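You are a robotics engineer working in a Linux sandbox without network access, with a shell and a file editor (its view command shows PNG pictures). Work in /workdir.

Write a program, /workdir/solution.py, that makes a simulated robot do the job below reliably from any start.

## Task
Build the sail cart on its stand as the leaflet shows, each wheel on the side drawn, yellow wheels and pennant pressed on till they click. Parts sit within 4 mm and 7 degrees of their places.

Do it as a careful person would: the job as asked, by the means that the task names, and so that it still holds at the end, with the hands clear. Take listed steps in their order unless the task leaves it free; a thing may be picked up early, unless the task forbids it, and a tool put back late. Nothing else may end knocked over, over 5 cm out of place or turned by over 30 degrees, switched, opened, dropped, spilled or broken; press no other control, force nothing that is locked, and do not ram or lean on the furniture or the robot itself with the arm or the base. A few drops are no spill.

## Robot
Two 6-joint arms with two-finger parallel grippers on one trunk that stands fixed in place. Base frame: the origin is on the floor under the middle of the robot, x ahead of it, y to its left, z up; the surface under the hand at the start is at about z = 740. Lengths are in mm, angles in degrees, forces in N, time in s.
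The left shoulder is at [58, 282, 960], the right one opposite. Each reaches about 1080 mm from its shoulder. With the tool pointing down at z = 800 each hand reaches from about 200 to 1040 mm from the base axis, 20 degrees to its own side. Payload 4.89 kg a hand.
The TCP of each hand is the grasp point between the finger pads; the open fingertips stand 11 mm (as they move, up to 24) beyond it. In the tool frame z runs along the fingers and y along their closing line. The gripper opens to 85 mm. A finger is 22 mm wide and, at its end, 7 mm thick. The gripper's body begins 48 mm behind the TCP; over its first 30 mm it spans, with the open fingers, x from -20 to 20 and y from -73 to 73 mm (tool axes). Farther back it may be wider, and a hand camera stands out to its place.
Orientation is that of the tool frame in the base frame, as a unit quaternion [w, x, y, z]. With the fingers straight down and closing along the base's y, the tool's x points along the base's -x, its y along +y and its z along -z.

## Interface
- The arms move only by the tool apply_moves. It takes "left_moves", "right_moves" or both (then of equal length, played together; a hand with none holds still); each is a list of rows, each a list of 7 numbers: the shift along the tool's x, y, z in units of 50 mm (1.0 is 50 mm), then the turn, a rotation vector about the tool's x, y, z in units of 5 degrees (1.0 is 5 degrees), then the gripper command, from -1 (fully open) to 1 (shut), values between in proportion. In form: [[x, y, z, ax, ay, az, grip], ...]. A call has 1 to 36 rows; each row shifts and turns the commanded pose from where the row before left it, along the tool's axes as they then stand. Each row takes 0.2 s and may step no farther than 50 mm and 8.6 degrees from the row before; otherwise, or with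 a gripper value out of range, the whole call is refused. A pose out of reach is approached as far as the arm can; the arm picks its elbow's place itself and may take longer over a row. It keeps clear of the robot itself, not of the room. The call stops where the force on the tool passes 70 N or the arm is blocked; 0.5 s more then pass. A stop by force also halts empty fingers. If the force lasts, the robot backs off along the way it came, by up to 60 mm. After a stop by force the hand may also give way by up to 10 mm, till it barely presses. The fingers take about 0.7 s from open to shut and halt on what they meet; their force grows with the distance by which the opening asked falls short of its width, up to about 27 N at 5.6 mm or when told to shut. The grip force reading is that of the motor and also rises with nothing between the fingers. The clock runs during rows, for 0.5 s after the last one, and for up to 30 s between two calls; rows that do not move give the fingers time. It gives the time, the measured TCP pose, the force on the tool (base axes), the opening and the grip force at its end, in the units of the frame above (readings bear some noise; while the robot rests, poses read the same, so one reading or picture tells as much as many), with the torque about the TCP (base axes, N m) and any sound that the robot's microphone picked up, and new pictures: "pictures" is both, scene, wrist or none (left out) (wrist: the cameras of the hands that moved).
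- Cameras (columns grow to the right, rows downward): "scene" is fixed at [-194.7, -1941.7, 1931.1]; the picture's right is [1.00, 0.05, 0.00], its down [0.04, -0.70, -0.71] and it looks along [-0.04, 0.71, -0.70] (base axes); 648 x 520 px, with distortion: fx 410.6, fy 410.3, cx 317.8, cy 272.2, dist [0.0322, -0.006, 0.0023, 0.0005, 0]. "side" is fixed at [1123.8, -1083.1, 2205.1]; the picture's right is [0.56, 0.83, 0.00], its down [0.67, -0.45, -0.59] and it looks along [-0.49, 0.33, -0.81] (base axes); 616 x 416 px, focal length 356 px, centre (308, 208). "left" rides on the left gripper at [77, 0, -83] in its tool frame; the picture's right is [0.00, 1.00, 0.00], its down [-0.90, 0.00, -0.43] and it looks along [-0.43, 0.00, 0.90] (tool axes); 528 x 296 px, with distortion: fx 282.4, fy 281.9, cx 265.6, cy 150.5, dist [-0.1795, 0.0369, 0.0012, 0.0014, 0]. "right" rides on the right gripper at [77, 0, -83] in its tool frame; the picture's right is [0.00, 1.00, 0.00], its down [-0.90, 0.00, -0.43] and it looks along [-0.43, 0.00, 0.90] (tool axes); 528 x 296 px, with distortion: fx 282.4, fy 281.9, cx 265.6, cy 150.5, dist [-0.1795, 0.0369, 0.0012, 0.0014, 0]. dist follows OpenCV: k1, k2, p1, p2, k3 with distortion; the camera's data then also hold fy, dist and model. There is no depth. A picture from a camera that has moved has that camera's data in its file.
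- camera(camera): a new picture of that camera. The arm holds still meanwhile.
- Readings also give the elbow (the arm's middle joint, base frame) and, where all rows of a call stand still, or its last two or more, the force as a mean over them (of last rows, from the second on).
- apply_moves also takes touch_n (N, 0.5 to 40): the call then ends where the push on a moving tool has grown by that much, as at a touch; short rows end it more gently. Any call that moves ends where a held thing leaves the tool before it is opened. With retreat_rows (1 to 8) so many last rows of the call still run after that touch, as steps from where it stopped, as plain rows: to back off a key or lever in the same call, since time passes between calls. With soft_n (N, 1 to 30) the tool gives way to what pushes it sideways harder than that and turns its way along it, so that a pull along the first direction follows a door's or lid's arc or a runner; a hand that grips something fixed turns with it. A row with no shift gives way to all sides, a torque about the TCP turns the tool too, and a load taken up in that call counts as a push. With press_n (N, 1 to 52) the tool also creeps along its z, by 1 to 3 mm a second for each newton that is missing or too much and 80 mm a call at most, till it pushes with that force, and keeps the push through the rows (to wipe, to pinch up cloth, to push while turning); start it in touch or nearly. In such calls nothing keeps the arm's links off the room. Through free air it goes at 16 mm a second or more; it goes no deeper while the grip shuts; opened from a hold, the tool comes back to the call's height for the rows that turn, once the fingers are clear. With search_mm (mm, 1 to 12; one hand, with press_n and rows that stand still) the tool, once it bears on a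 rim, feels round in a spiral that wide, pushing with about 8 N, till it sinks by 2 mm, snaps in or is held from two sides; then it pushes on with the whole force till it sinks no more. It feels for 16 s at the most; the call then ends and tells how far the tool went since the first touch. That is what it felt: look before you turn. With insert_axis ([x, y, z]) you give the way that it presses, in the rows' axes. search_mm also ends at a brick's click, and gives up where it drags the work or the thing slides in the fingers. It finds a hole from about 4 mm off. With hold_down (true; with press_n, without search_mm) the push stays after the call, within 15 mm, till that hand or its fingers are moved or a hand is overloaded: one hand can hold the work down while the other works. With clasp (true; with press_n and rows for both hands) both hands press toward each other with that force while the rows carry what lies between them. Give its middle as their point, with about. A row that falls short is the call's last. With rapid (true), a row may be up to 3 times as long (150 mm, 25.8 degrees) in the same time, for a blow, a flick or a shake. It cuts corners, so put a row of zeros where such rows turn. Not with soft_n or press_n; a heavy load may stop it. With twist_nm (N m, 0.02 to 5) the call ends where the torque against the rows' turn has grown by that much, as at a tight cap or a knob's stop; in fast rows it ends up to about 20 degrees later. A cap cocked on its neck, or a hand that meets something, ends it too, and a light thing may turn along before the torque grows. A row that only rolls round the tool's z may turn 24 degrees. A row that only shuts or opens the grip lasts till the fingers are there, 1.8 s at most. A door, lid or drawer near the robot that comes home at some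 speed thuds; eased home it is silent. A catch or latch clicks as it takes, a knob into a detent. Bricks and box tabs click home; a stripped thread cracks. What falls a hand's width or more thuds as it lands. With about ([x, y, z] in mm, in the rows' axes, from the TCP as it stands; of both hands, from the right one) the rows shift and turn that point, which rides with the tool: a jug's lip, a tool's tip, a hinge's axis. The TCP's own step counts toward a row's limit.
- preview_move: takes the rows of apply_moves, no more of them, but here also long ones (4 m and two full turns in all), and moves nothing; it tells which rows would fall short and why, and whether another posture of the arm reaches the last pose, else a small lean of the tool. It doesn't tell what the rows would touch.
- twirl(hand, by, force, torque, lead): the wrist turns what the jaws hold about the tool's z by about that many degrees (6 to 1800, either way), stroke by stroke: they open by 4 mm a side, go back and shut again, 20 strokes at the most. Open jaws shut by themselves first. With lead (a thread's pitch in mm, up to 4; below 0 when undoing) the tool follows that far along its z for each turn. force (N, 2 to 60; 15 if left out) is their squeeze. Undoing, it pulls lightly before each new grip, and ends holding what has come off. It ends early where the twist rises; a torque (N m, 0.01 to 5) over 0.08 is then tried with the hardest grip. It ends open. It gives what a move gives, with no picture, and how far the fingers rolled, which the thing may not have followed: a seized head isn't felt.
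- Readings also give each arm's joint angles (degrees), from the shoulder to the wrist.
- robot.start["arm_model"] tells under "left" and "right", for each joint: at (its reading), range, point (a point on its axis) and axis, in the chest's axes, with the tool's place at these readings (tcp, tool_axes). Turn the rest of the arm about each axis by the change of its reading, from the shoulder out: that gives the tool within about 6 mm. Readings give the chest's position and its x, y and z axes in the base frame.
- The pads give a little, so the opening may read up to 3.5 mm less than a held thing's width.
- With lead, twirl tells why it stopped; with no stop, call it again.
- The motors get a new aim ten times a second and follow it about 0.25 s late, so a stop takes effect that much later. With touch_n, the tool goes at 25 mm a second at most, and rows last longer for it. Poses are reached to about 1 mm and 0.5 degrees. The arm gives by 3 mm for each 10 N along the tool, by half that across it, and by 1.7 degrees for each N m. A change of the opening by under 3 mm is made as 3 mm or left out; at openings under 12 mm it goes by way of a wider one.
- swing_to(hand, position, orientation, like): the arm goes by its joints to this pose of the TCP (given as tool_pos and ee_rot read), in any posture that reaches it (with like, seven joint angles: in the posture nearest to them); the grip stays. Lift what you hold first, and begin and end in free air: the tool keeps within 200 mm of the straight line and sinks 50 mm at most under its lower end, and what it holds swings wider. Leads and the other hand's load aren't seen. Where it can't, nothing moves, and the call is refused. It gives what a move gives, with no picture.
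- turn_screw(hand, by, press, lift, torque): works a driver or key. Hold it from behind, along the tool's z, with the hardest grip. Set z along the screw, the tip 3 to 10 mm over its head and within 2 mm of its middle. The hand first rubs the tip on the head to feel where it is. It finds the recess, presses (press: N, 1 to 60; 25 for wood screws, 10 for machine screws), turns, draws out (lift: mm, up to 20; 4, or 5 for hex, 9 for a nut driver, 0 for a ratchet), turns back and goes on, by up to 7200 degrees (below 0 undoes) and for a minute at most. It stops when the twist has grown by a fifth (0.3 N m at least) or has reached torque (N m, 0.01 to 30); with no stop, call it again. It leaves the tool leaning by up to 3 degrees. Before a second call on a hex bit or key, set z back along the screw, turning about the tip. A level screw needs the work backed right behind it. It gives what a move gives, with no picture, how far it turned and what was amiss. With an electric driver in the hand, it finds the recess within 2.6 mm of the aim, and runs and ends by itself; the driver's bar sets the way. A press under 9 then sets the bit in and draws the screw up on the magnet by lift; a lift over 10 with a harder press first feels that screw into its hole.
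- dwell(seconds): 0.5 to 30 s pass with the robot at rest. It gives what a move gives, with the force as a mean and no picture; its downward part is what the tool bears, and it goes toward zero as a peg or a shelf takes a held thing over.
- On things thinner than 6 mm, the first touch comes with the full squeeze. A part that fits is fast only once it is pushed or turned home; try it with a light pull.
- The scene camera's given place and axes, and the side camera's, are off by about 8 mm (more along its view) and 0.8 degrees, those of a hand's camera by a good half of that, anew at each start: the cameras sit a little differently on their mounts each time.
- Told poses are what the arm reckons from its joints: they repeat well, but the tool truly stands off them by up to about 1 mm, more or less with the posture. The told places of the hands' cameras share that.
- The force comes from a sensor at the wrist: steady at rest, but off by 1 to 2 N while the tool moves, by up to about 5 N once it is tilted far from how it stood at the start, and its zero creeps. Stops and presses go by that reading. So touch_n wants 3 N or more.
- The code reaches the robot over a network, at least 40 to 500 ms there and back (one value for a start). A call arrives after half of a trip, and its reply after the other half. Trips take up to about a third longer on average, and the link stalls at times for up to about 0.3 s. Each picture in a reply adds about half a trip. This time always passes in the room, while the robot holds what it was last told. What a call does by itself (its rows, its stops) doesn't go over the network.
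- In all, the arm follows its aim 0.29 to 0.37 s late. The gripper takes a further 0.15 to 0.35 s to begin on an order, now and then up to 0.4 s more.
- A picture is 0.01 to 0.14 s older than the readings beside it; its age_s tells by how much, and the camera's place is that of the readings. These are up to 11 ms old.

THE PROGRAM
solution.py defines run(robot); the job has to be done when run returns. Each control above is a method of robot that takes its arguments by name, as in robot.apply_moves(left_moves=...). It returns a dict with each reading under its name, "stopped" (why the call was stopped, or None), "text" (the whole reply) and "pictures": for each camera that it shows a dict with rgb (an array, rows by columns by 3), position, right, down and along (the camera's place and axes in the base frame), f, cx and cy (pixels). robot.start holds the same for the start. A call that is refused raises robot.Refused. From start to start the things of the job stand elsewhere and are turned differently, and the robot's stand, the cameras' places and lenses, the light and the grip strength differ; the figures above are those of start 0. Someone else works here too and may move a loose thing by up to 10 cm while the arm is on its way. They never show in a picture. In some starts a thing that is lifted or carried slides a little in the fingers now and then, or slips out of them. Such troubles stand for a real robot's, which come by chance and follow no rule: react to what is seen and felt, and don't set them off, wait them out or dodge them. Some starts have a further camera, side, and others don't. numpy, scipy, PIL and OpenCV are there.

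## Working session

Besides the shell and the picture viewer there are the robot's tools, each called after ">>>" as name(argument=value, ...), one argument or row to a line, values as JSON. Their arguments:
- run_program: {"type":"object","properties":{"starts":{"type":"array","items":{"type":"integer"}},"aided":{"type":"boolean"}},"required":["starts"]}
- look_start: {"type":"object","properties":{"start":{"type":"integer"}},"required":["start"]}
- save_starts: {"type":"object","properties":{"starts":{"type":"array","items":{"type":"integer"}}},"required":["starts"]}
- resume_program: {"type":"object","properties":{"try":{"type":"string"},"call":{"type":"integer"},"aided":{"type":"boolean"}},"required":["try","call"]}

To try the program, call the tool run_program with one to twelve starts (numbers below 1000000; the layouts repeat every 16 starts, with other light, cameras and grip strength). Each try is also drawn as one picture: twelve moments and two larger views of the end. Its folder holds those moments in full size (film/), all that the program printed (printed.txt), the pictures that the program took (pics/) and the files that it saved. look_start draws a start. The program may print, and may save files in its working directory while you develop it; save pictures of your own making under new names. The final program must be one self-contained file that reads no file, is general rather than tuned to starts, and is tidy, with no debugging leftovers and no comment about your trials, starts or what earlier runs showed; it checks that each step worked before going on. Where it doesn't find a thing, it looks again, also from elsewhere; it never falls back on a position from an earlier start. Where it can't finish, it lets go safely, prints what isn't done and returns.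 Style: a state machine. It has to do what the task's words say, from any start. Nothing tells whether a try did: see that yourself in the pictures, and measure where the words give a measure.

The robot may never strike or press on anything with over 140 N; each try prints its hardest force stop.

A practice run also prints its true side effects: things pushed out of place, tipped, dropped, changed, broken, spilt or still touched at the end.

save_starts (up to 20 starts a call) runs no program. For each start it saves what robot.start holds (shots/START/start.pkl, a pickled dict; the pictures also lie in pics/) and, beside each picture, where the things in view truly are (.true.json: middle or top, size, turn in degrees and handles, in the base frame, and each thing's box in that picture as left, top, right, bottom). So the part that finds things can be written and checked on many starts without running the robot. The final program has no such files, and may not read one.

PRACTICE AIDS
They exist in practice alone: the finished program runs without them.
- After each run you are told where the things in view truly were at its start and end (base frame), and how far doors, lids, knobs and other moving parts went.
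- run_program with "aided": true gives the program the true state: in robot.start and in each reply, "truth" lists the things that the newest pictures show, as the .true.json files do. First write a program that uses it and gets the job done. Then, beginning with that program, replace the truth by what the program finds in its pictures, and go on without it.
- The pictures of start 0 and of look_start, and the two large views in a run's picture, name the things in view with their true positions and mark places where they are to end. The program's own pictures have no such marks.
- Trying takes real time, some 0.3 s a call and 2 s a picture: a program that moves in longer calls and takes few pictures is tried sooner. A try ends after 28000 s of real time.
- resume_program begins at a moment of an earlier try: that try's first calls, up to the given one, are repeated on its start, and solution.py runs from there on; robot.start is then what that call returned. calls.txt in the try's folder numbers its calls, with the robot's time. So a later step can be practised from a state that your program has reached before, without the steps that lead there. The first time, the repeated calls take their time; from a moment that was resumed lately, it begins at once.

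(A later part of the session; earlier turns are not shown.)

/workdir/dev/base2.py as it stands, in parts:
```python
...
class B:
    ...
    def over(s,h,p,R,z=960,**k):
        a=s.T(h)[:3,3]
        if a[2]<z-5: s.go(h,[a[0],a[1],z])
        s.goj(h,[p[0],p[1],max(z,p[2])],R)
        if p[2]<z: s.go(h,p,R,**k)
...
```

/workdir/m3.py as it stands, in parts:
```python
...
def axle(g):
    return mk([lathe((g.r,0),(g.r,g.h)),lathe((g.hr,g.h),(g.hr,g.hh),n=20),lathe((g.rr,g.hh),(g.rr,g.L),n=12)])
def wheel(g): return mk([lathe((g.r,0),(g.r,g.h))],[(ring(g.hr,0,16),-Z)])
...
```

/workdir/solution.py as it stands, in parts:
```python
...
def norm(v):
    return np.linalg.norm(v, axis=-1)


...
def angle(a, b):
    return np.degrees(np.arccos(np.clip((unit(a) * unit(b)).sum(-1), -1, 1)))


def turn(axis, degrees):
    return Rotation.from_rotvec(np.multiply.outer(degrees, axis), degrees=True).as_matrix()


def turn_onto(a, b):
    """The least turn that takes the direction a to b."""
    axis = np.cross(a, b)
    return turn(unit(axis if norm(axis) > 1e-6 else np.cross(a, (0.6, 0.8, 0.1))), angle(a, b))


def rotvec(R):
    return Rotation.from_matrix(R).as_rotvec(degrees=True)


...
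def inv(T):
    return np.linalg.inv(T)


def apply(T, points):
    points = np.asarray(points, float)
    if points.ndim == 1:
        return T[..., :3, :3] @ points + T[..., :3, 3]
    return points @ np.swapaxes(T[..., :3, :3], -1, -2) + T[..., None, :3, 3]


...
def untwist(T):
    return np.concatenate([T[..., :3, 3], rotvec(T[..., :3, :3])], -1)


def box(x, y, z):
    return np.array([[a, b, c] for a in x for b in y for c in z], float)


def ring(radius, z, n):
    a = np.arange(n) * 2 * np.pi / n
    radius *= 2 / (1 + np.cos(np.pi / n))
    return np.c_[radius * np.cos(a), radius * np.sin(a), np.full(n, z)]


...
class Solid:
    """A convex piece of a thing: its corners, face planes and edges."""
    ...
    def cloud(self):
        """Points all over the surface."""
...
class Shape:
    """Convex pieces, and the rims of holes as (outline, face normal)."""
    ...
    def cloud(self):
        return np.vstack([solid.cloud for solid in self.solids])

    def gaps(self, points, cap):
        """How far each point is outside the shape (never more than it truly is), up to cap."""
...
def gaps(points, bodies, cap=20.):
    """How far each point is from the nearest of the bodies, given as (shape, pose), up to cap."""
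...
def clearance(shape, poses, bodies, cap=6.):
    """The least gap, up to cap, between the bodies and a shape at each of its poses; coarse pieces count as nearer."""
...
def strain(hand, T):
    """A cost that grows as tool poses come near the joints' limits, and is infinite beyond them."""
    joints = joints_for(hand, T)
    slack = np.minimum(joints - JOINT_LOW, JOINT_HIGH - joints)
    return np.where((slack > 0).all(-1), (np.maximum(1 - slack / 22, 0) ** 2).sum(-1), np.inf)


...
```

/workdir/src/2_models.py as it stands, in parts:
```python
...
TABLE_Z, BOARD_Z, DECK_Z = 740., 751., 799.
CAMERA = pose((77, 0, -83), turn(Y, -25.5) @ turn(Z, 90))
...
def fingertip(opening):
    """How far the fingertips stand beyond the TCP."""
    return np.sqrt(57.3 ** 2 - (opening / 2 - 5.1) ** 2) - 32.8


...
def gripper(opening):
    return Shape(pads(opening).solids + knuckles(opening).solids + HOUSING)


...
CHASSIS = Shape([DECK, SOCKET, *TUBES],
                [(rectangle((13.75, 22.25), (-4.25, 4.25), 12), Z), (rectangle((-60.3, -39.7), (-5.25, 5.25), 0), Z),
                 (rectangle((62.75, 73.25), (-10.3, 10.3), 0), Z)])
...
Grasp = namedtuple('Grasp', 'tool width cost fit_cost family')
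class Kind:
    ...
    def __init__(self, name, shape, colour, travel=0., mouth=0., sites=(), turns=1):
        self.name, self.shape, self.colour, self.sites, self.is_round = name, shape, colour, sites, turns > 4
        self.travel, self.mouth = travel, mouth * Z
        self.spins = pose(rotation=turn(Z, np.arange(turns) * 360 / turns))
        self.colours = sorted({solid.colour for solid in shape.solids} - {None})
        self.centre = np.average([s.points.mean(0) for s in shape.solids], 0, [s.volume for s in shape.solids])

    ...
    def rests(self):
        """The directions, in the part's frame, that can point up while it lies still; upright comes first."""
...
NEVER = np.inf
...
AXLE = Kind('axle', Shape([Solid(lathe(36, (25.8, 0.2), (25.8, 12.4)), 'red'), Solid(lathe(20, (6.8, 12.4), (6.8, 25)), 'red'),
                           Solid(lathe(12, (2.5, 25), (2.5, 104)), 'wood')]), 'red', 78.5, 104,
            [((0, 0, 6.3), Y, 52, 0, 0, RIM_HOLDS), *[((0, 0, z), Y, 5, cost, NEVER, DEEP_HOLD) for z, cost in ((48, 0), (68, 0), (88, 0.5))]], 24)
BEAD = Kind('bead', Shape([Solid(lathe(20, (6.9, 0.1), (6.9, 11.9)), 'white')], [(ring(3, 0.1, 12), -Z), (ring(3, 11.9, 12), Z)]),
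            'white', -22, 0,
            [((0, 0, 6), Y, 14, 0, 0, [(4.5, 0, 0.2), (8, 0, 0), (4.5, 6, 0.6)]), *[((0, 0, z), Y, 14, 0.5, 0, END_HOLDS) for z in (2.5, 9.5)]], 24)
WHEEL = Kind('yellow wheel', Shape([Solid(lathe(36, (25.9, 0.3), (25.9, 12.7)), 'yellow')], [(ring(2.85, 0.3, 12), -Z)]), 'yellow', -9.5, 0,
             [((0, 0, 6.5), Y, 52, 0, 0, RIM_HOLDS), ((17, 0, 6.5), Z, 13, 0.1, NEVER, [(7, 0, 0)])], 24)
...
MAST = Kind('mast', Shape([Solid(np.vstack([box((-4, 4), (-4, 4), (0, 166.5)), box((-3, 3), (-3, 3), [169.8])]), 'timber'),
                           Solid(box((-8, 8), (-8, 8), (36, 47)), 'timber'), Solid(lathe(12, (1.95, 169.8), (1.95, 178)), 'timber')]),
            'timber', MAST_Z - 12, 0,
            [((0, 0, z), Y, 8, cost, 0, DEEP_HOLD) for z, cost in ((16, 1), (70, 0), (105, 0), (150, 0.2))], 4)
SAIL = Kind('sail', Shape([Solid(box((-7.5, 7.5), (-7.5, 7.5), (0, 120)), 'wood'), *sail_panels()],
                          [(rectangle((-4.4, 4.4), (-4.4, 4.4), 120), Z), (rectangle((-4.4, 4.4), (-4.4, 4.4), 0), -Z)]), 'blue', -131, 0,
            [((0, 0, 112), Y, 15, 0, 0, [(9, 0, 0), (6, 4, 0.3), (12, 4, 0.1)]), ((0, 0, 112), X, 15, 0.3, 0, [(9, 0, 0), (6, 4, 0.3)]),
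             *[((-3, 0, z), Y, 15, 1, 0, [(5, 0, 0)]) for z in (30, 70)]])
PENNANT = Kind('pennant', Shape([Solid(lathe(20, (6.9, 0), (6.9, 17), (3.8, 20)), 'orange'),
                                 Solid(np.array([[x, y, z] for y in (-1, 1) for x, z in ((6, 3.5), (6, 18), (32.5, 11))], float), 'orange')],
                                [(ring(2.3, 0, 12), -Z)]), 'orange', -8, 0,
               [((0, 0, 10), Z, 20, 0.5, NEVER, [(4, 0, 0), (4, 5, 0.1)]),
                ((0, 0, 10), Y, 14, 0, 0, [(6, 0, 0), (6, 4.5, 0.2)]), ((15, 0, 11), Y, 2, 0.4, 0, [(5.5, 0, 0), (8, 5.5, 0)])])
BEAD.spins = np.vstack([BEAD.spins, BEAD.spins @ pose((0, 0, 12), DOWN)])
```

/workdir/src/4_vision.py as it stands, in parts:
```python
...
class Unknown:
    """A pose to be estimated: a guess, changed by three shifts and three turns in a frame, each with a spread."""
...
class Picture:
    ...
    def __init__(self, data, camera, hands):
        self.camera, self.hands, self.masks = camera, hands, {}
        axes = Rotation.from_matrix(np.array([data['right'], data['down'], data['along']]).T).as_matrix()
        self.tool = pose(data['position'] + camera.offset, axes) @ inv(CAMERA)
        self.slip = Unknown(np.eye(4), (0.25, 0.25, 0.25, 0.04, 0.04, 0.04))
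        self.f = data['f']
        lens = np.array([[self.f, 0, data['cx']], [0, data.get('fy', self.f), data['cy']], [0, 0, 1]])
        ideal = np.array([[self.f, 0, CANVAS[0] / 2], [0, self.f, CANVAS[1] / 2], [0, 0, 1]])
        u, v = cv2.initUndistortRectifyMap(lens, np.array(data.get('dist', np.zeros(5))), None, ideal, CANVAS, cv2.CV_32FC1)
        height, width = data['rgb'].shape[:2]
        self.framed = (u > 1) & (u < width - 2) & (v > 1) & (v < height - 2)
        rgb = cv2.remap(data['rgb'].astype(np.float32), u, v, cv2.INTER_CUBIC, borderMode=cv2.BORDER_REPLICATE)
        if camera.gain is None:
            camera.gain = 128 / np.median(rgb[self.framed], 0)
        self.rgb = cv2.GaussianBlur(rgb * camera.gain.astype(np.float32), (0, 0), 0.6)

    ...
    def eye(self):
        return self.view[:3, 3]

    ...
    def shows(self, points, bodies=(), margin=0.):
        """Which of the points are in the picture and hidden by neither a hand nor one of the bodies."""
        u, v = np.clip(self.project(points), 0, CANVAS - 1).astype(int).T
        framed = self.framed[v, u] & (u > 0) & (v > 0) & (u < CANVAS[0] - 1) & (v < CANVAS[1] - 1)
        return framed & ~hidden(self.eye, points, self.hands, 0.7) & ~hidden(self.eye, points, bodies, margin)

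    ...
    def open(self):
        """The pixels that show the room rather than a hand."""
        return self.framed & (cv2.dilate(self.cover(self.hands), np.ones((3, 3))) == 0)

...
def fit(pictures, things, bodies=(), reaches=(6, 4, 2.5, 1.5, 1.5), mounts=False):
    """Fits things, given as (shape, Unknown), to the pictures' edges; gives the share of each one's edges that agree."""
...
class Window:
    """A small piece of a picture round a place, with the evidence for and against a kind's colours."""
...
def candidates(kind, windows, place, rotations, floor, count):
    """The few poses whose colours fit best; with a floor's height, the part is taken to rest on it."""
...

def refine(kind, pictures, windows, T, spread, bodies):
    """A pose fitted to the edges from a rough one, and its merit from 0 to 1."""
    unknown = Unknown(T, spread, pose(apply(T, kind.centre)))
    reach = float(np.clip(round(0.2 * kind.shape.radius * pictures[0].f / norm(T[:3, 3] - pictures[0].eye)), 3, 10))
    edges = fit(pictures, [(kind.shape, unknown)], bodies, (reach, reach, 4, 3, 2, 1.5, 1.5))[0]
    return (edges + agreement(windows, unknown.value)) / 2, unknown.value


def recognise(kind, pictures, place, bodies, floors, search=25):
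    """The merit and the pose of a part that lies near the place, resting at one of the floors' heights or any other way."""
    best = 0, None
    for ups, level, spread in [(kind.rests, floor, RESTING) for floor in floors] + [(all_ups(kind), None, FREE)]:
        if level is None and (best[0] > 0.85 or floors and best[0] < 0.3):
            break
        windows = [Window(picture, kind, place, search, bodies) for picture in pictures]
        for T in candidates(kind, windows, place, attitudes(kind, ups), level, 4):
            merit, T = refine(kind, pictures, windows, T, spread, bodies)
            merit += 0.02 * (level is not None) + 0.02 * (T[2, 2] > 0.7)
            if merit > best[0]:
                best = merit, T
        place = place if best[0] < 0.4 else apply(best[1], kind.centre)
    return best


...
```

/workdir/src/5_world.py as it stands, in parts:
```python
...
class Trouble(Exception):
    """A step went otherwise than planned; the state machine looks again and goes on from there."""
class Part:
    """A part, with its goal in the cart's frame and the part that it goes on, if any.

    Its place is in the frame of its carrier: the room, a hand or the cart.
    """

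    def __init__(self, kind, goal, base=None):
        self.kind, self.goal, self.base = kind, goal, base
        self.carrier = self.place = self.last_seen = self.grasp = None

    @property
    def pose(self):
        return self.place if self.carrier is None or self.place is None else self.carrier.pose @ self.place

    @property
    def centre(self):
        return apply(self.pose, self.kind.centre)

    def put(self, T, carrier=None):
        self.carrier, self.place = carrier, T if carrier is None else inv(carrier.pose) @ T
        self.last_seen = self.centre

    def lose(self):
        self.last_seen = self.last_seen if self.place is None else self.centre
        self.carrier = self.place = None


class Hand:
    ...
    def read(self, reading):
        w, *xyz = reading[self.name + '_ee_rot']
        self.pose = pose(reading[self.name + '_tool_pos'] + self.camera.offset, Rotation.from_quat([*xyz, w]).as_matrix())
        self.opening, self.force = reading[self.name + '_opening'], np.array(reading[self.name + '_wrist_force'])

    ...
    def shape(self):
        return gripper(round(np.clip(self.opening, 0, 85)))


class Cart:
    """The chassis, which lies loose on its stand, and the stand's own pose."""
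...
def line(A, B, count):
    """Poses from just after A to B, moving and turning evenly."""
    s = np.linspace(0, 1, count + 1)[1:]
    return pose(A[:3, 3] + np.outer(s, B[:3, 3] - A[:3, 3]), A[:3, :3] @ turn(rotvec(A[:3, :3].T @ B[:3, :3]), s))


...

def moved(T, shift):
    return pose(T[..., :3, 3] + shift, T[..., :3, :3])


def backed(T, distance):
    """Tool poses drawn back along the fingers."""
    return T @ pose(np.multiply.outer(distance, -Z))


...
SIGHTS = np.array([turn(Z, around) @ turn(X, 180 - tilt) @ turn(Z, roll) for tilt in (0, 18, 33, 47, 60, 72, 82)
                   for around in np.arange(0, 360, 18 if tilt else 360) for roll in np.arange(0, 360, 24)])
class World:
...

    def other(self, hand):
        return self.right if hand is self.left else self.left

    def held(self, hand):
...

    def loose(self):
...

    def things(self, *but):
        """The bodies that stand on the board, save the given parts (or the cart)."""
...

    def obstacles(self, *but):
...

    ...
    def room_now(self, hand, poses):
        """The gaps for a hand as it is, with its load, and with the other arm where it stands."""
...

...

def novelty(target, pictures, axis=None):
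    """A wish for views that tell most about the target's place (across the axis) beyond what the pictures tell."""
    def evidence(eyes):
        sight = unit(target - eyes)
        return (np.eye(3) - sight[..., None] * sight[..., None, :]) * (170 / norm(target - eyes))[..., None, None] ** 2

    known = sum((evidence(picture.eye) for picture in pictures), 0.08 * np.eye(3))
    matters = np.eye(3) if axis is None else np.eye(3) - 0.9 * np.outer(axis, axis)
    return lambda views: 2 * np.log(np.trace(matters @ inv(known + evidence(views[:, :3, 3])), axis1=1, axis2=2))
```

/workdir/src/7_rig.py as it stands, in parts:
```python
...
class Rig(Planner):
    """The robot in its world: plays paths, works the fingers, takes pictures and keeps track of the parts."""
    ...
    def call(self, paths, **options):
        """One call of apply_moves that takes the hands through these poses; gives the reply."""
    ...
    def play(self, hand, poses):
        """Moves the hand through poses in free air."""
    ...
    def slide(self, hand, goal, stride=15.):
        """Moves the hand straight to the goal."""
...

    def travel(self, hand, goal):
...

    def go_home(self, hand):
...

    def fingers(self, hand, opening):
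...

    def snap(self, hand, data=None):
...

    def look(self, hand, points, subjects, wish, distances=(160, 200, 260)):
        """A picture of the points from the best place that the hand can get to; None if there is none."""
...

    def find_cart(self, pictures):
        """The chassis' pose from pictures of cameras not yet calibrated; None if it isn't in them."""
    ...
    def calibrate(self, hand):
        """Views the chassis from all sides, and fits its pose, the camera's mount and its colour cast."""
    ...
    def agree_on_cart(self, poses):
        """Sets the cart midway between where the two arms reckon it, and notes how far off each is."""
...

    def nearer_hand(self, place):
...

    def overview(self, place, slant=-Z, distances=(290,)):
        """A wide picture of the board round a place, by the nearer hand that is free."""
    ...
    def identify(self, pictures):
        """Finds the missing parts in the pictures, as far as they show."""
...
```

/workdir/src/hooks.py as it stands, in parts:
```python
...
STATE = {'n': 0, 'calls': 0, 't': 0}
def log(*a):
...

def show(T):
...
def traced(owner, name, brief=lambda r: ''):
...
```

```bash
cd /workdir; python3 - <<'E'
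import re
# ---- vision: refine with axes, relocate
s=open('src/4_vision.py').read()
s=s.replace('''def refine(kind, pictures, windows, T, spread, bodies):
    """A pose fitted to the edges from a rough one, and its merit from 0 to 1."""
    unknown = Unknown(T, spread, pose(apply(T, kind.centre)))''','''def refine(kind, pictures, windows, T, spread, bodies, axes=np.eye(3)):
    """A pose fitted to the edges from a rough one, whose spread is given in these axes, and its merit from 0 to 1."""
    unknown = Unknown(T, spread, pose(apply(T, kind.centre), axes))''')
s=s.replace('''def recognise(kind''','''def relocate(kind, pictures, T, spread, bodies, axes=np.eye(3)):
    """The merit and the pose of a part that should be at T, but may have slid or turned some way."""
    place = apply(T, kind.centre)
    windows = [Window(picture, kind, place, 15, bodies) for picture in pictures]
    best = refine(kind, pictures, windows, T, spread, bodies, axes)
    if best[0] < 0.8:
        turns = np.vstack([[np.eye(3)], *[turn(axis, np.arange(-3.5, 4) * size) for axis, size in zip(axes.T, spread[3:])]])
        for start in candidates(kind, windows, place, turns @ T[:3, :3], None, 3):
            merit, found = refine(kind, pictures, windows, start, spread, bodies, axes)
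            best = (merit, found) if merit > best[0] + 0.03 else best
    return best


def recognise(kind''')
s=s.replace("self.slip = Unknown(np.eye(4), (0.25, 0.25, 0.25, 0.04, 0.04, 0.04))","self.slip = Unknown(np.eye(4), (0.3, 0.3, 0.3, 0.05, 0.05, 0.05))")
open('src/4_vision.py','w').write(s)

s=open('src/2_models.py').read()
s=s.replace('''BEAD.spins = np.vstack(''','''PRESSES = [Grasp(pose(rotation=turn(Y, slant)) @ pose((11 * np.sign(slant), 0, -fingertip(0))), 0, 0.5 * (abs(slant) > 50), 0, slant)
           for slant in (0, -30, 30, -45, 45, -60, 60, -75, 75)]
BEAD.spins = np.vstack(''')
s=s.replace('''        self.centre = np.average(''','''        self.points = shape.cloud[::len(shape.cloud) // 30]
        self.centre = np.average(''')
open('src/2_models.py','w').write(s)

s=open('src/5_world.py').read()
s=s.replace('''    def put(self, T, carrier=None):''','''    @property
    def points(self):
        return apply(self.pose, self.kind.points)

    def put(self, T, carrier=None):''')
s=s.replace('''    def other(self, hand):''','''    def target(self, part):
        """Where a part belongs, given where the cart and the part that it goes on now are."""
        if not part.base or part.base.carrier is not self.cart:
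            return self.cart.pose @ part.goal
        T = part.base.pose @ inv(part.base.goal) @ part.goal
        if part.kind is not SAIL:
            T[:3, :3] = upright(self.cart.pose @ part.goal, T[:3, 2])
        return T

    def other(self, hand):''')
s=s.replace('''def moved(T, shift):''','''def upright(T, axis):
    """A pose's rotation, tilted so that its z lies along the axis."""
    return turn_onto(T[:3, 2], axis) @ T[:3, :3]


def alike(kind, T, reference):
    """Of the poses in which a kind looks as it does at T, the one turned least from the reference."""
    options = T @ kind.spins
    T = options[np.einsum('nij,ij->n', options[:, :3, :3], reference[:3, :3]).argmax()]
    return pose(T[:3, 3], upright(reference, T[:3, 2])) if kind.is_round else T


def moved(T, shift):''')
open('src/5_world.py','w').write(s)
E
cat > src/6_grasp.py <<'E'


# ---------------------------------------------------------------- choosing grasps, hand-overs and places to put things

STANDOFF, HOVER, HAND_OVER_COST = 38., 9., 3.
Choice = namedtuple('Choice', 'cost hand grasp tool')
HandOver = namedtuple('HandOver', 'cost giver taker tool place')


def lean(tools):
    return angle(tools[..., :3, 2], -Z)


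def inward(part, target):
    """The way that a part goes in to its target."""
    return target[:3, 2] * np.sign(part.kind.travel)


def cheapest(choices):
    return min(choices, key=lambda choice: choice.cost, default=None)


def shortlist(choices, count):
    """The cheapest few choices of each family of grasps, for each hand."""
    families = {}
    for choice in sorted(choices, key=lambda choice: choice.cost):
        families.setdefault((choice.hand, choice.grasp.family), []).append(choice)
    return [choice for family in families.values() for choice in family[:count]]


def gap_between(giver, taker, relative, least):
    """The gap between two grippers, shut to these widths, as one comes to the relative poses and the other leaves."""
    gap = clearance(gripper(taker), relative, [(gripper(giver), np.eye(4))], 3)
    for back in 0, 14, STANDOFF:
        for mover, stayer, poses in (taker, giver, relative), (giver, taker, inv(relative)):
            ok = gap > least
            gap[ok] = np.minimum(gap[ok], clearance(gripper(spread(mover, 5)), backed(poses[ok], back), [(gripper(stayer), np.eye(4))], 3))
    return gap


def pairings(kind, givers, takers, least):
    """Yields hand-overs, cheapest first, in which two grasps hold the part together with at least this gap."""
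    pairs = [(a, b) for a in givers for b in takers if a.hand is not b.hand]
    if not pairs:
        return
    theirs = kind.spins @ np.array([b.grasp.tool for _, b in pairs])[:, None]
    relative = inv(np.array([a.grasp.tool for a, _ in pairs]))[:, None] @ theirs
    apart = angle(relative[..., :3, 2], Z)
    cost = np.array([a.cost + b.cost for a, b in pairs])[:, None] + HAND_OVER_COST + ((apart - 100) / 60) ** 2
    order = np.argsort(np.where(apart > 58, cost, np.inf), axis=None)[:min((apart > 58).sum(), 3000)]
    widths, waiting = np.array([(a.grasp.width, b.grasp.width) for a, b in pairs]), []
    for start in range(0, len(order), 150):
        i, spin = np.unravel_index(order[start:start + 150], cost.shape)
        waiting.sort(key=lambda found: found.cost)
        while waiting and waiting[0].cost <= cost[i[0], spin[0]]:
            yield waiting.pop(0)
        for both in np.unique(widths[i], axis=0):
            same = (widths[i] == both).all(1)
            for n, k, gap in zip(i[same], spin[same], gap_between(*map(int, both), relative[i[same], spin[same]], least)):
                if gap > least:
                    waiting.append(HandOver(cost[n, k] + 0.3 * (3 - gap), *pairs[n], theirs[n, k], None))
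    yield from sorted(waiting, key=lambda found: found.cost)


class Planner(World):
    """Finds how a part gets from where it is to its goal."""

    def choices(self, frames, grasps, hands, cost_of, gap_of):
        """For each hand and grasp, the cheapest tool pose over the part's frames that has room."""
        if not grasps:
            return []
        found, widths = [], np.array([grasp.width for grasp in grasps])
        tools = frames @ np.array([grasp.tool for grasp in grasps])[:, None]
        lowest = (tools[..., 2, :3] @ gripper(30).points.T).min(-1) + tools[..., 2, 3]
        for hand in hands:
            cost = np.where(lowest > TABLE_Z - 4, cost_of(tools) + strain(hand.name, tools), np.inf)
            cost += np.array([grasp.cost for grasp in grasps])[:, None]
            best = np.full(len(grasps), np.inf)
            for _ in range(min(len(frames), 7)):
                for width in np.unique(widths):
                    i = np.flatnonzero((widths == width) & (cost.min(1) < best - 0.2))
                    k = cost[i].argmin(1)
                    for n, spin, gap in zip(i, k, gap_of(hand, tools[i, k], int(width)) if len(i) else ()):
                        total = cost[n, spin] + 0.5 * max(3 - gap, 0)
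                        if gap > 0.6 and total < best[n]:
                            best[n] = total
                            found.append(Choice(total, hand, grasps[n], tools[n, spin]))
                        cost[n, (spin + np.array([-1, 1])) % len(frames)] += 0.4
                        cost[n, spin] = np.inf
        return list({(choice.hand, id(choice.grasp)): choice for choice in found}.values())

    def sweep(self, hand, stages, bodies, beside=None):
        """The least gap over stages of (tool poses, opening, gap to spare)."""
        least = np.full(len(stages[0][0]), 6.)
        for tools, opening, spare in stages:
            ok = least > 0
            if ok.any():
                least[ok] = np.minimum(least[ok], self.room(hand, tools[ok], gripper(opening), bodies, None, beside) - spare)
        return least

    @staticmethod
    def pick_stages(part, tools, width):
        lift = 35 if part.kind in (MAST, SAIL) else 8
        return [(tools, width, 0), (moved(tools, lift * Z), width, 0)] + [(backed(tools, d), spread(width), d / 12) for d in (0, 14, STANDOFF)]

    def fit_stages(self, part, tools, width):
        way, length = inward(part, self.target(part)), abs(part.kind.travel) + HOVER
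        stages = [(moved(tools, -way * d), width, 0) for d in np.linspace(0, length, int(length / 25) + 2)]
        return stages + [(backed(tools, d), spread(width, 4), 0) for d in (0, 14, STANDOFF)]

    def picks(self, part, *ignored):
        bodies = self.obstacles(part, *ignored)
        return self.choices(part.pose @ part.kind.spins[:24], part.kind.grasps, self.hands, lambda tools: (lean(tools) / 50) ** 2,
                            lambda hand, tools, width: self.sweep(hand, self.pick_stages(part, tools, width), bodies))

    def fits(self, part, grasps, hands):
        """Choices for fitting the part by these grasps; those whose own camera sees the joint come cheaper."""
        target, bodies = self.target(part), self.obstacles(part)
        grasps = [grasp._replace(cost=grasp.cost + grasp.fit_cost) for grasp in grasps if grasp.fit_cost < NEVER]

        def cost_of(tools):
            local = apply(inv(tools @ CAMERA), apply(target, part.kind.mouth) + 4 * inward(part, target))
            framed = (np.abs(local[..., :2]) < local[..., 2:] * (0.9, 0.48)).all(-1)
            return (lean(tools) / 70) ** 2 + 0.8 * ~framed

        return self.choices(target @ part.kind.spins, grasps, hands, cost_of,
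                            lambda hand, tools, width: self.sweep(hand, self.fit_stages(part, tools, width), bodies))

    def press(self, hands, point, way, depth, part, beside=None):
        """The best way for shut fingertips to push a part at this point, so deep; None if there is none."""
        frames = pose(point, turn_onto(Z, way) @ turn(Z, np.arange(0, 360, 15)))

        def gap_of(hand, tools, _):
            before = self.sweep(hand, [(moved(tools, -way * d), 0, -3) for d in (2, 14)], self.obstacles(), beside)
            return np.minimum(before, self.sweep(hand, [(moved(tools, way * depth), 0, 0)], self.obstacles(part), beside))

        return cheapest(self.choices(frames, PRESSES, hands, lambda tools: (lean(tools) / 60) ** 2, gap_of))

    def meeting(self, part, plan):
        """A pose for the part, low over free board or where it is now, at which the hand-over has room; or None."""
        _, giver, taker, tool, _ = plan
        spots = np.array([(x, y, z) for x in (-270, -210, -150, 150, 220) for y in (-70, -10, 50) for z in (45, 70, 100, 140, 190)], float)
        spots = np.vstack([spots, [(x, -110, z) for x in (-70, 0, 70) for z in (70, 100, 140, 190)]])
        turned = SIGHTS[::2] @ giver.grasp.tool[:3, :3].T
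        spot_cost = spots[:, 2] / 60 + np.maximum(-spots[:, 1], 0) / 80
        turn_cost = (angle(SIGHTS[::2, :, 2], -Z) / 80) ** 4 + (angle(turned @ tool[:3, 2], -Z) / 80) ** 4
        turned, turn_cost = turned[turn_cost < 3], turn_cost[turn_cost < 3]
        poses = pose(apply(self.cart.stand, spots - 48 * Z)[:, None] - turned @ part.kind.centre, turned).reshape(-1, 4, 4)
        cost = (spot_cost[:, None] + turn_cost).ravel()
        if part.carrier is giver.hand:
            poses, cost = np.vstack([poses, [part.pose]]), np.append(cost, 0)
        A, B = poses @ giver.grasp.tool, poses @ tool
        cost += strain(giver.hand.name, A) + strain(taker.hand.name, B)
        order, bodies = np.argsort(cost)[:min(np.isfinite(cost).sum(), 1500)], self.obstacles(part)
        for start in range(0, len(order), 100):
            i = order[start:start + 100]
            for hand, tools, width in (giver.hand, A, giver.grasp.width), (taker.hand, B, taker.grasp.width):
                i = i[self.sweep(hand, [(backed(tools[i], d), spread(width), 0) for d in (0, STANDOFF)], bodies) > 5.9]
            for n in i[clearance(part.kind.shape, poses[i], bodies, 20) > 15][:12]:
                tools, beside = backed(B[n], np.array([12, STANDOFF])), (A[n], gripper(giver.grasp.width))
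                if self.room(taker.hand, tools, gripper(taker.grasp.width), [], None, beside).min() > -0.5:
                    return poses[n]

    def hand_over_plan(self, part, givers, takers, limit=np.inf):
        """The cheapest hand-over that has a meeting place and costs less than the limit; or None."""
        for _, plan in zip(range(6), pairings(part.kind, givers, takers, -0.5 if part.carrier in self.hands else 1.2)):
            place = self.meeting(part, plan) if plan.cost < limit else None
            if place is not None:
                return plan._replace(place=place)

    def chain(self, part, starts, direct, finishes):
        """Of the starts, the one to take, and the hand-over that follows it, if any; None if none leads to the goal."""
        starts, finishes, start = shortlist(starts, 4), shortlist(finishes, 3), cheapest(direct)
        plan = self.hand_over_plan(part, starts, finishes, start.cost if start else np.inf)
        if plan or start:
            return (plan.giver, plan) if plan else (start, None)
        relays = [Choice(grasp.cost + abs(np.sin(2 * np.arccos(np.clip(grasp.tool[2, 2], -1, 1)))), self.other(hand), grasp, None)
                  for grasp in part.kind.grasps for hand in {finish.hand for finish in finishes}]
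        relays = [(relay, next(pairings(part.kind, [relay], finishes, 1.2), None)) for relay in shortlist(relays, 4)]
        plan = self.hand_over_plan(part, starts, [relay._replace(cost=onward.cost) for relay, onward in relays if onward])
        return plan and (plan.giver, plan)

    def plan_pick(self, part, *ignored):
        """The pick that begins the cheapest way to the part's goal; None if there is none."""
        starts, finishes = self.picks(part, *ignored), self.fits(part, part.kind.grasps, self.hands)
        costs = {(choice.hand, choice.grasp.tool.tobytes()): choice.cost for choice in finishes}
        direct = [start._replace(cost=start.cost + costs[key]) for start in starts
                  for key in [(start.hand, start.grasp.tool.tobytes())] if key in costs]
        found = starts and finishes and self.chain(part, starts, direct, finishes)
        return found[0] if found else None

    def plan_carry(self, part):
        """For a held part, the choice to fit it by and no hand-over, or its grasp and the next hand-over; or None."""
        hand, grasp = part.carrier, part.grasp._replace(tool=inv(part.place))
        direct = self.fits(part, [grasp], [hand])
        if direct:
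            return direct[0], None
        return self.chain(part, [Choice(0, hand, grasp, hand.pose)], [], self.fits(part, part.kind.grasps, self.hands))

    def parking(self, part, zones):
        """The best way to set a held part down on free board outside the zones, upright if it can be; None if there is none."""
        hand, kind, grasp = part.carrier, part.kind, part.grasp._replace(tool=inv(part.place))
        bodies, spots = self.obstacles(part), apply(self.cart.stand, np.mgrid[-390:391:20, -130:131:20, -48:-47].reshape(3, -1).T)
        space = gaps(spots + 4 * Z, [*self.things(part), *zones], 120) - min(kind.shape.radius, 45)
        cost = norm(spots - part.centre) / 200 + np.maximum(45 - space, 0) / 10 + np.where(space > 8, 0, np.inf)
        ups = [*kind.rests[kind in (MAST, SAIL):]]
        ups = [turn(Z, around) @ up for up in ups for around in (range(0, 360, 15) if kind.is_round and abs(up[2]) < 0.99 else [0])]
        turned = np.vstack([turn(Z, np.arange(0, 360, 15)) @ turn_onto(up, Z) for up in ups])
        rise = ((kind.centre - kind.shape.points) @ turned[:, 2].T).max(0) + 0.8
        for spot in spots[np.argsort(cost)[:min(np.isfinite(cost).sum(), 60):4]]:
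            frames = pose(spot + np.outer(rise, Z) - turned @ kind.centre, turned)
            tools = frames @ grasp.tool
            cost = (lean(tools) / 50) ** 2 + strain(hand.name, tools) + 2 * (turned[:, 2, 2] < 0.9) + angle(tools[:, :3, 0], hand.aim[:3, 0]) / 180
            i = np.argsort(cost)[:min(np.isfinite(cost).sum(), 60)]
            i = i[self.sweep(hand, self.pick_stages(part, tools[i], grasp.width), bodies) > 0]
            i = i[clearance(kind.shape, moved(frames[i], 3 * Z), [*self.things(part), *zones]) > 2]
            if len(i):
                return tools[i[0]]
E
cat >> src/7_rig.py <<'E'

    def view_part(self, hand, part, pictures, axis=None):
        """A close picture of a part from a side that the pictures leave in doubt, in a list; empty if there is none."""
        distances = np.array([160, 200, 260]) + max(part.kind.shape.radius - 45, 0) * 2
        picture = self.look(hand, part.points, [part], novelty(part.centre, pictures, axis), distances)
        return [picture] if picture else []

    def spread_of(self, part):
        """How far a part may be from where it is thought to be, and the axes in which that is told."""
        if part.carrier in self.hands:
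            return (4, 0.5, 4, 3, 10, 3), part.carrier.pose[:3, :3]
        if part.carrier is self.cart:
            return (2, 2, 3, 2, 2, 3), part.pose[:3, :3]
        resting = angle(part.kind.rests, part.pose[2, :3]).min() < 3 or part.kind.is_round and abs(part.pose[2, 2]) < 0.05
        return ((4, 4, 0.6, 0.5, 0.5, 8) if resting else (4, 4, 3, 5, 5, 8)), np.eye(3)

    def sight(self, part, pictures):
        """Corrects a part's pose from the pictures, unless they don't show it there; tells whether they do."""
        spread, axes = self.spread_of(part)
        merit, T = relocate(part.kind, pictures, part.pose, spread, self.things(part), axes)
        if merit > 0.55:
            part.put(alike(part.kind, T, part.pose), part.carrier)
        return merit > 0.55

    def measure(self, pictures, parts):
        """Corrects the poses of the chassis and of these parts, held or fitted, together; tells whether the first one shows."""
        cart = Unknown(self.cart.pose, (4, 1, 0.6, 1.5, 1.5, 1.5))
        if fit(pictures, [(CHASSIS, cart)], self.things(self.cart), (12, 8, 5, 3, 2, 1.5))[0] > 0.4:
            self.cart.pose = cart.value
        if not self.sight(parts[0], pictures):
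            return False
        unknowns = [Unknown(self.cart.pose, (1, 1, 0.6, 0.5, 0.5, 0.5))]
        for part in parts:
            spread, axes = self.spread_of(part)
            unknowns.append(Unknown(part.pose, spread, pose(part.centre, axes)))
        shapes = [CHASSIS] + [part.kind.shape for part in parts]
        fit(pictures, list(zip(shapes, unknowns)), self.things(self.cart, *parts), (7, 5, 3, 2, 1.5, 1.5))
        self.cart.pose = unknowns[0].value
        for part, unknown in zip(parts, unknowns[1:]):
            part.put(unknown.value, part.carrier)
        return True

    def feel(self, hand, goal, force, speed):
        """Moves the hand straight to the goal, by so many mm a second, till it meets this force; tells whether it did."""
        count = int(np.clip(norm(goal[:3, 3] - hand.aim[:3, 3]) * 5 / speed + 1, 2, 34))
        return bool(self.call({hand: [*line(hand.aim, goal, count), goal]}, touch_n=force)['stopped'])

    def settle(self, hand, goal, way):
        """Brings the hand onto the goal to a fraction of a millimetre across the way, by short runs along it."""
        aim = goal
        for _ in range(5):
            self.play(hand, [moved(aim, -4 * way)] * 2 + [moved(aim, -2 * way), aim])
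            error = goal[:3, 3] - hand.pose[:3, 3]
            error -= way * (error @ way)
            if norm(error) < 0.15:
                break
            aim = moved(aim, error * 0.8)
E
cat > src/8_job.py <<'E'


# ---------------------------------------------------------------- the state machine

def lane(part):
    """The space, in the cart's frame, that has to be free of loose things for a part to be fitted."""
    x, y, z = part.goal[:3, 3]
    spans = {AXLE: [(44, -168, -25)], BEAD: [(26, 25, 90), (20, -95, -25)], WHEEL: [(44, 25, 92), (20, -95, -25)]}
    return [Shape([Solid(box((x - w, x + w), (near, far), (-48, 60)))]) for w, near, far in spans.get(part.kind, [])]


class Job(Rig):
    """Each state is a method that does its step, checks it, and gives the next state."""

    def __init__(self, robot):
        super().__init__(robot)
        self.part = self.choice = None
        self.pictures, self.park_it, self.troubles = [], False, 0

    def run(self):
        state = self.survey
        while state:
            try:
                state = state()
            except (Trouble, self.robot.Refused) as trouble:
                print(f'{state.__name__}: {trouble}')
                self.troubles += 1
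                state = self.recover if self.troubles < 3 else None

    def to_do(self):
        return [part for part in self.parts if part.carrier is not self.cart]

    def lanes(self, parts):
        return [(shape, self.cart.pose) for part in parts for shape in lane(part)]

    def survey(self):
        """Finds the chassis, calibrates both hand cameras on it, and looks the board over for the parts."""
        self.cart = Cart(self.find_cart([self.snap(hand, self.robot.start['pictures'][hand.name]) for hand in self.hands]))
        self.agree_on_cart([self.calibrate(hand) for hand in self.hands])
        spots = (110, -90), (110, 90), (340, 90), (340, -90), (-150, -90), (-150, 90), (-390, 90), (-390, -90)
        self.identify([picture for x, y in spots for picture in [self.overview(apply(self.cart.stand, (x, y, -48)))] if picture])
        self.surveyed = True
        return self.choose

    def choose(self):
        """Takes up the next part of the leaflet, or first a loose one that lies in its way."""
        if not self.to_do():
            return self.finish
        self.part, self.park_it = self.to_do()[0], False
        blockers = [other for other in self.loose() if gaps(apply(other.pose, other.kind.shape.cloud), self.lanes([self.part])).min() < 2]
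        blockers = [other for other in blockers if other is not self.part]
        twins = [other for other in blockers if other.kind is self.part.kind]
        if twins and (self.part.place is None or gaps(self.part.points, self.lanes([self.part])).min() > 2):
            self.part.place, twins[0].place = twins[0].place, self.part.place
            blockers.remove(twins[0])
        if blockers:
            self.part, self.park_it = blockers[0], True
        return self.search if self.part.place is None else self.inspect

    def search(self):
        """Looks for a part that isn't where it was."""
        part = self.part
        if part.last_seen is not None:
            place = part.last_seen * (1, 1, 0) + BOARD_Z * Z
            self.identify([picture for shift in (-50, 50) for picture in [self.overview(place + shift * X)] if picture])
        if part.place is None:
            spots = (110, -90), (110, 90), (340, 90), (340, -90), (-150, -90), (-150, 90), (-390, 90), (-390, -90)
            self.identify([picture for x, y in spots for picture in [self.overview(apply(self.cart.stand, (x, y, -48)))] if picture])
        if part.place is None:
            raise Trouble(f'the {part.kind.name} cannot be found')
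        return self.choose

    def inspect(self):
        """Looks at the part from close by, and plans how to take it."""
        part, hand = self.part, self.nearer_hand(self.part.centre)
        self.go_home(self.other(hand))
        self.fingers(hand, 85)
        self.pictures = self.view_part(hand, part, [])
        self.pictures += self.view_part(hand, part, self.pictures)
        if not self.pictures or not self.sight(part, self.pictures):
            part.lose()
            return self.search
        self.choice = cheapest(self.picks(part)) if self.park_it else self.plan_pick(part)
        if not self.choice:
            raise Trouble(f'no way to take the {part.kind.name}')
        return self.pick

    def pick(self):
        """Goes to the part, takes a last look, grips it and lifts it."""
        part, (_, hand, grasp, tool) = self.part, self.choice
        self.go_home(self.other(hand))
        self.fingers(hand, spread(grasp.width))
        self.travel(hand, backed(tool, STANDOFF))
        grip, picture = inv(part.pose) @ tool, self.snap(hand)
        if not self.sight(part, [picture, *self.pictures]) or norm((part.pose @ grip - tool)[:3, 3]) > 4:
            return self.inspect
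        tool = part.pose @ grip
        self.slide(hand, backed(tool, 12))
        if self.feel(hand, tool, 8, 15) and norm((hand.pose - tool)[:3, 3]) > 2:
            self.slide(hand, backed(tool, STANDOFF))
            raise Trouble(f'the fingers met something on the way to the {part.kind.name}')
        self.fingers(hand, 0)
        if not -4 < hand.opening - grasp.width < 3:
            self.fingers(hand, spread(grasp.width))
            self.slide(hand, backed(tool, STANDOFF))
            raise Trouble(f'the {part.kind.name} is not between the fingers')
        part.put(part.pose, hand)
        part.grasp = grasp
        self.slide(hand, moved(hand.aim, Z * (38 if part.kind in (MAST, SAIL) else 20)), 8)
        return self.set_down if self.park_it else self.carry

    def set_down(self):
        """Sets the held part down on free board."""
        part, hand = self.part, self.part.carrier
        tool = self.parking(part, self.lanes(self.to_do()))
        if tool is None:
            raise Trouble(f'no place to set the {part.kind.name} down')
        self.travel(hand, moved(tool, 15 * Z))
        self.feel(hand, moved(tool, -1.5 * Z), 4, 10)
        self.let_go(hand, None)
        return self.choose

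    def let_go(self, hand, carrier):
        """Opens the fingers, leaves the part to the cart or the room, and draws the hand back."""
        part = self.held(hand)
        part.put(part.pose, carrier)
        self.fingers(hand, spread(part.grasp.width, 4))
        self.slide(hand, backed(hand.aim, STANDOFF), 8)

    def carry(self):
        """Brings the held part to its place, or to where the other hand can take it over."""
        part, hand = self.part, self.part.carrier
        self.go_home(self.other(hand))
        found = self.plan_carry(part)
        if not found:
            return self.set_down
        choice, plan = found
        if plan:
            self.travel(hand, plan.place @ inv(part.place))
            return self.hand_over
        self.travel(hand, moved(choice.tool, -inward(part, self.target(part)) * (abs(part.kind.travel) + HOVER)))
        return self.align

    def hand_over(self):
        """Measures the part in the hand, and has the other hand take it."""
        part, giver, taker = self.part, self.part.carrier, self.other(self.part.carrier)
        self.fingers(taker, 85)
        pictures = [self.snap(giver)]
        pictures += self.view_part(taker, part, pictures)
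        if not self.sight(part, pictures):
            raise Trouble(f'the {part.kind.name} is not seen in the hand')
        plan = (self.plan_carry(part) or (None, None))[1]
        if not plan or not np.allclose(plan.place, part.pose):
            return self.carry
        grasp = plan.taker.grasp
        self.fingers(taker, spread(grasp.width, 5))
        self.travel(taker, backed(part.pose @ plan.tool, STANDOFF))
        if not self.sight(part, [self.snap(taker), self.snap(giver), *pictures[1:]]):
            raise Trouble(f'the {part.kind.name} is not seen in the hand')
        shifts = np.mgrid[-1.5:1.6:0.5, 0:1, -1.5:1.6:0.5].reshape(3, -1).T
        tools = part.pose @ plan.tool @ pose(shifts)
        room = gap_between(part.grasp.width, grasp.width, inv(giver.pose) @ tools, 0)
        best = (np.minimum(room, 2) - 0.3 * norm(shifts)).argmax()
        if room[best] < 0.5:
            return self.carry
        self.slide(taker, backed(tools[best], 14))
        if self.feel(taker, tools[best], 5, 12):
            self.slide(taker, backed(tools[best], STANDOFF))
            raise Trouble('the hands met in the hand-over')
        self.fingers(taker, 0)
        if not -4 < taker.opening - grasp.width < 3:
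            self.fingers(taker, spread(grasp.width, 5))
            self.slide(taker, backed(tools[best], STANDOFF))
            raise Trouble(f'the other hand did not get hold of the {part.kind.name}')
        self.let_go(giver, taker)
        part.grasp = grasp
        return self.carry

    def seat_tool(self, short):
        """The tool pose that puts the held part so far short of its target."""
        part, target = self.part, self.target(self.part)
        return moved(alike(part.kind, target, part.pose) @ inv(part.place), -inward(part, target) * short)

    def align(self):
        """Lines the part up with its place, by both hands' cameras."""
        part, hand, helper = self.part, self.part.carrier, self.other(self.part.carrier)
        kind, parts = part.kind, [part] + [part.base] * bool(part.base)
        self.fingers(helper, 85)
        for _ in range(4):
            target = self.target(part)
            way = inward(part, target)
            joint = apply(target, kind.mouth) - way * abs(kind.travel)
            points = joint + np.vstack([ring(9, -1, 8), ring(7, -HOVER, 8), ring(2, 0, 4)]) @ turn_onto(Z, way).T
            pictures = [self.snap(hand)]
            for _ in range(2):
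                picture = self.look(helper, points, [], novelty(joint, pictures, way))
                pictures += [picture] * bool(picture)
            if not self.measure(pictures, parts):
                raise Trouble(f'the {kind.name} is not seen in the hand')
            tool = self.seat_tool(abs(kind.travel) + HOVER)
            change = untwist(inv(hand.pose) @ tool)
            if norm(change[:3]) < 3 and norm(change[3:]) < 3:
                return self.insert
            self.go_home(helper) if self.room_now(hand, tool[None])[0] < 2 else None
            self.slide(hand, tool, 5)
        raise Trouble(f'the {kind.name} does not come into line')

    def back_up(self, hand, axle):
        """Sets shut fingertips behind an axle's red wheel."""
        other, way = self.other(hand), axle.pose[:3, 2]
        choice = self.press([hand], axle.pose[:3, 3], way, 0, axle, (other.pose, other.shape))
        if not choice:
            raise Trouble('no room to back the axle')
        self.fingers(hand, 0)
        self.travel(hand, moved(choice.tool, -14 * way))
        self.slide(hand, moved(choice.tool, -0.3 * way), 4)

    def insert(self):
        """Puts the part in, feeling for what stops it."""
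        part, hand, helper = self.part, self.part.carrier, self.other(self.part.carrier)
        kind, length, way = part.kind, abs(part.kind.travel), inward(part, self.target(part))
        if kind in (BEAD, WHEEL):
            self.back_up(helper, part.base)
        self.settle(hand, self.seat_tool(length + 1.5), way)
        start = hand.aim
        self.feel(hand, moved(start, way * 6.5), 4, 4)
        depth = (hand.pose - self.seat_tool(length))[:3, 3] @ way
        log('depth', depth, 'of', length)
        if depth < 3:
            raise SystemExit
        self.feel(hand, moved(start, way * (length + 1.5)), 6, 20 if length > 30 else 6)
        depth = (hand.pose - self.seat_tool(length))[:3, 3] @ way
        log('depth', depth, 'of', length)
        if kind in (WHEEL, PENNANT) or depth < length - 2:
            raise SystemExit
        self.let_go(hand, self.cart)
        part.put(alike(kind, part.pose, self.target(part)), self.cart)
        if kind in (BEAD, WHEEL):
            self.slide(helper, moved(helper.aim, way * 14))
        self.choice = self.choice._replace(hand=hand)
        return self.check

    def check(self):
        """Looks whether the part sits where it should."""
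        part = self.part
        hand = self.choice.hand
        pictures = [self.snap(hand)]
        self.go_home(self.other(hand))
        pictures += self.view_part(hand, part, pictures)
        seen = self.measure(pictures, [part] + [part.base] * bool(part.base))
        log('check', seen, untwist(inv(self.cart.pose @ part.goal) @ alike(part.kind, part.pose, self.cart.pose @ part.goal)),
            'cart', untwist(inv(self.cart.stand) @ self.cart.pose))
        return self.choose

    def recover(self):
        for hand in self.hands:
            if self.held(hand):
                self.part = self.held(hand)
                return self.carry
        return self.choose

    def finish(self):
        for hand in self.hands:
            self.go_home(hand)


def run(robot):
    Job(robot).run()
E
cat >> src/hooks.py <<'E'
traced(globals(), 'relocate', lambda r: f'{r[0]:.2f} {show(r[1])}')


def desc(c):
    if c is None:
        return None
    return f'{c.hand.name[0]} {c.grasp.family} w{c.grasp.width} z{c.grasp.tool[:3, 2].round(1)} c{c.cost:.1f}' + ('' if c.tool is None else f' lean{lean(c.tool):.0f}')


traced(Planner, 'plan_pick', desc)
traced(Planner, 'press', desc)
traced(Planner, 'plan_carry', lambda r: r and (desc(r[0]), r[1] and desc(r[1].taker)))
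_sight = Rig.sight


def sight(self, part, pictures):
    before = part.pose
    r = _sight(self, part, pictures)
    frame = part.carrier.pose if part.carrier in self.hands else np.eye(4)
    log('   moved', frame[:3, :3].T @ (apply(part.pose, part.kind.centre) - apply(before, part.kind.centre)), frame[:3, :3].T @ rotvec(part.pose[:3, :3] @ before[:3, :3].T),
        [p.n for p in pictures])
    return r


Rig.sight = sight
RESUME = None
STATES = [n for n, f in vars(Job).items() if callable(f) and f.__code__.co_argcount == 1 and n not in ('run', 'to_do')]


def staged(name):
    f = getattr(Job, name)

    def g(self):
        log('STATE', name, self.part and f'{self.part.kind.name}#{self.parts.index(self.part)}')
        robot, self.robot = self.robot, None
        keep = {}
        for k, v in vars(self).items():
            keep[k] = v
        import io
        buf = io.BytesIO()
        P = pickle.Pickler(buf)
        P.persistent_id = lambda o: ('kind', o.name) if isinstance(o, Kind) else ('shape', next((w for w in range(86) if gripper(w) is o), 0)) if isinstance(o, Shape) else \
            ('cls', o.__name__) if isinstance(o, type) and globals().get(o.__name__) is o and o.__module__ == Job.__module__ else None
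        pics = keep.get('pictures')
        keep['pictures'] = []
        P.dump((name, keep))
        self.robot = robot
        open(f's{STATE["calls"]:04d}_{name}.pkl', 'wb').write(buf.getvalue())
        try:
            return f(self)
        except Trouble as t:
            log('TROUBLE', t)
            raise
    g.__name__ = name
    setattr(Job, name, g)


for _n in STATES:
    staged(_n)


def unpack(blob):
    import io
    U = pickle.Unpickler(io.BytesIO(blob))
    kinds = {k.name: k for k in globals().values() if isinstance(k, Kind)}
    U.persistent_load = lambda i: kinds[i[1]] if i[0] == 'kind' else gripper(i[1]) if i[0] == 'shape' else globals()[i[1]]
    return U.load()


def run(robot):
    try:
        if RESUME:
            job = Job.__new__(Job)
            name, keep = unpack(RESUME[1])
            vars(job).update(keep)
            job.robot = robot
            STATE['calls'] = RESUME[0]
            job.survey = getattr(job, name)
            if 'experiment' in globals():
                return experiment(job)
        else:
            job = Job(robot)
        job.run()
    except (Exception, SystemExit):
        log(traceback.format_exc())
E
cat > rs.py <<'E'
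# python3 rs.py runs/NNN_startS/sCALL_state.pkl [extra.py] : builds a dev solution.py that resumes from that state
import sys,os,re
os.system('sh build.sh dev '+' '.join(sys.argv[2:]))
n=int(re.search(r's(\d+)_\w+\.pkl',sys.argv[1])[1])
open('solution.py','a').write(f'\nRESUME = ({n}, {open(sys.argv[1],"rb").read()!r})\n'); print('resume at call',n)
E
sh build.sh dev; python3 t8.py 2>&1 | tail -3; python3 -c "
import os; os.chdir('/tmp'); import sys; sys.path.insert(0,'/workdir'); import solution; print(solution.STATES)"
```

```text
[137, 240, 144, 204, 194, 65, 108, 296] 3.956373453140259
['survey', 'choose', 'search', 'inspect', 'pick', 'set_down', 'carry', 'hand_over', 'align', 'insert', 'check', 'recover', 'finish']
```

>>> run_program(
  starts=[10,1],
)

```text
start 10: the program ran to its end; ended at 151 s after 41 calls; force stops 0; side effects: none; picture: runs/009_start10/film.png
truly, at the start (base frame, mm): wheel axle middle [764.0, 517.0, 803.0], turned 76.0 degrees; axle bead middle [766.0, 399.0, 757.0], turned -59.0 degrees; wheel axle middle [879.0, 477.0, 803.0], turned 70.0 degrees; axle bead middle [839.0, 383.0, 757.0], turned -168.0 degrees; cart mast middle [875.0, -45.0, 840.0], turned -90.0 degrees; striped sail middle [846.0, -165.0, 811.0], turned 180.0 degrees; cart seat middle [655.0, -19.0, 774.0], turned -100.0 degrees; cart nose middle [650.0, -157.0, 764.0], turned -99.0 degrees; cart wheel middle [822.0, 312.0, 757.0], turned 157.0 degrees; cart wheel middle [845.0, 170.0, 757.0], turned -109.0 degrees; mast pennant middle [660.0, -211.0, 756.0], turned 18.0 degrees; cart chassis middle [775.0, 145.0, 793.0], turned -90.0 degrees
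truly, at the end (base frame, mm): wheel axle middle [764.0, 517.0, 803.0], turned 76.0 degrees; wheel axle middle [879.0, 477.0, 803.0], turned 70.0 degrees; cart mast middle [875.0, -45.0, 840.0], turned -90.0 degrees; striped sail middle [846.0, -165.0, 811.0], turned 180.0 degrees; cart seat middle [655.0, -19.0, 774.0], turned -100.0 degrees; cart nose middle [650.0, -157.0, 764.0], turned -99.0 degrees; cart wheel middle [822.0, 312.0, 757.0], turned 157.0 degrees; cart wheel middle [845.0, 170.0, 757.0], turned -109.0 degrees; mast pennant middle [660.0, -211.0, 756.0], turned 18.0 degrees; cart chassis middle [775.0, 145.0, 793.0], turned -90.0 degrees; sail cart board middle [775.0, 145.0, 766.0], turned -90.0 degrees
survey: the chassis cannot be viewed
inspect: no way to take the axle
inspect: no way to take the axle

start 1: the program ran to its end; ended at 204 s after 79 calls; force stops 0; side effects: sc axle0 is still touched; picture: runs/009_start1/film.png
truly, at the start (base frame, mm): wheel axle middle [568.0, 512.0, 803.0], turned 111.0 degrees; wheel axle middle [739.0, 128.0, 803.0], turned 50.0 degrees; cart mast middle [725.0, -95.0, 840.0], turned -90.0 degrees; striped sail middle [696.0, -215.0, 811.0], turned 180.0 degrees; cart seat middle [506.0, -68.0, 774.0], turned 16.0 degrees; cart nose middle [552.0, -228.0, 764.0], turned 12.0 degrees; cart wheel middle [782.0, 465.0, 757.0], turned -88.0 degrees; cart wheel middle [490.0, 255.0, 757.0], turned 63.0 degrees; mast pennant middle [491.0, -166.0, 756.0], turned 51.0 degrees; cart chassis middle [625.0, 95.0, 793.0], turned -90.0 degrees; sail cart board middle [625.0, 95.0, 766.0], turned -90.0 degrees
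truly, at the end (base frame, mm): wheel axle middle [595.0, 36.0, 781.0], turned -90.0 degrees; axle bead middle [497.0, 335.0, 757.0], turned -156.0 degrees; wheel axle middle [739.0, 128.0, 803.0], turned 50.0 degrees; cart mast middle [725.0, -95.0, 840.0], turned -90.0 degrees; striped sail middle [696.0, -215.0, 811.0], turned -180.0 degrees; cart seat middle [506.0, -68.0, 774.0], turned 16.0 degrees; cart nose middle [552.0, -228.0, 764.0], turned 12.0 degrees; cart wheel middle [782.0, 465.0, 757.0], turned -88.0 degrees; cart wheel middle [490.0, 255.0, 757.0], turned 63.0 degrees; cart chassis middle [625.0, 96.0, 793.0], turned -90.0 degrees; sail cart board middle [625.0, 95.0, 766.0], turned -90.0 degrees; paper windmill board middle [710.0, 95.0, 570.0], turned -90.0 degrees; sail cart leaflet middle [948.0, 17.0, 873.0], turned -83.0 degrees; model mill board middle [710.0, 95.0, 451.0], turned -90.0 degrees
```

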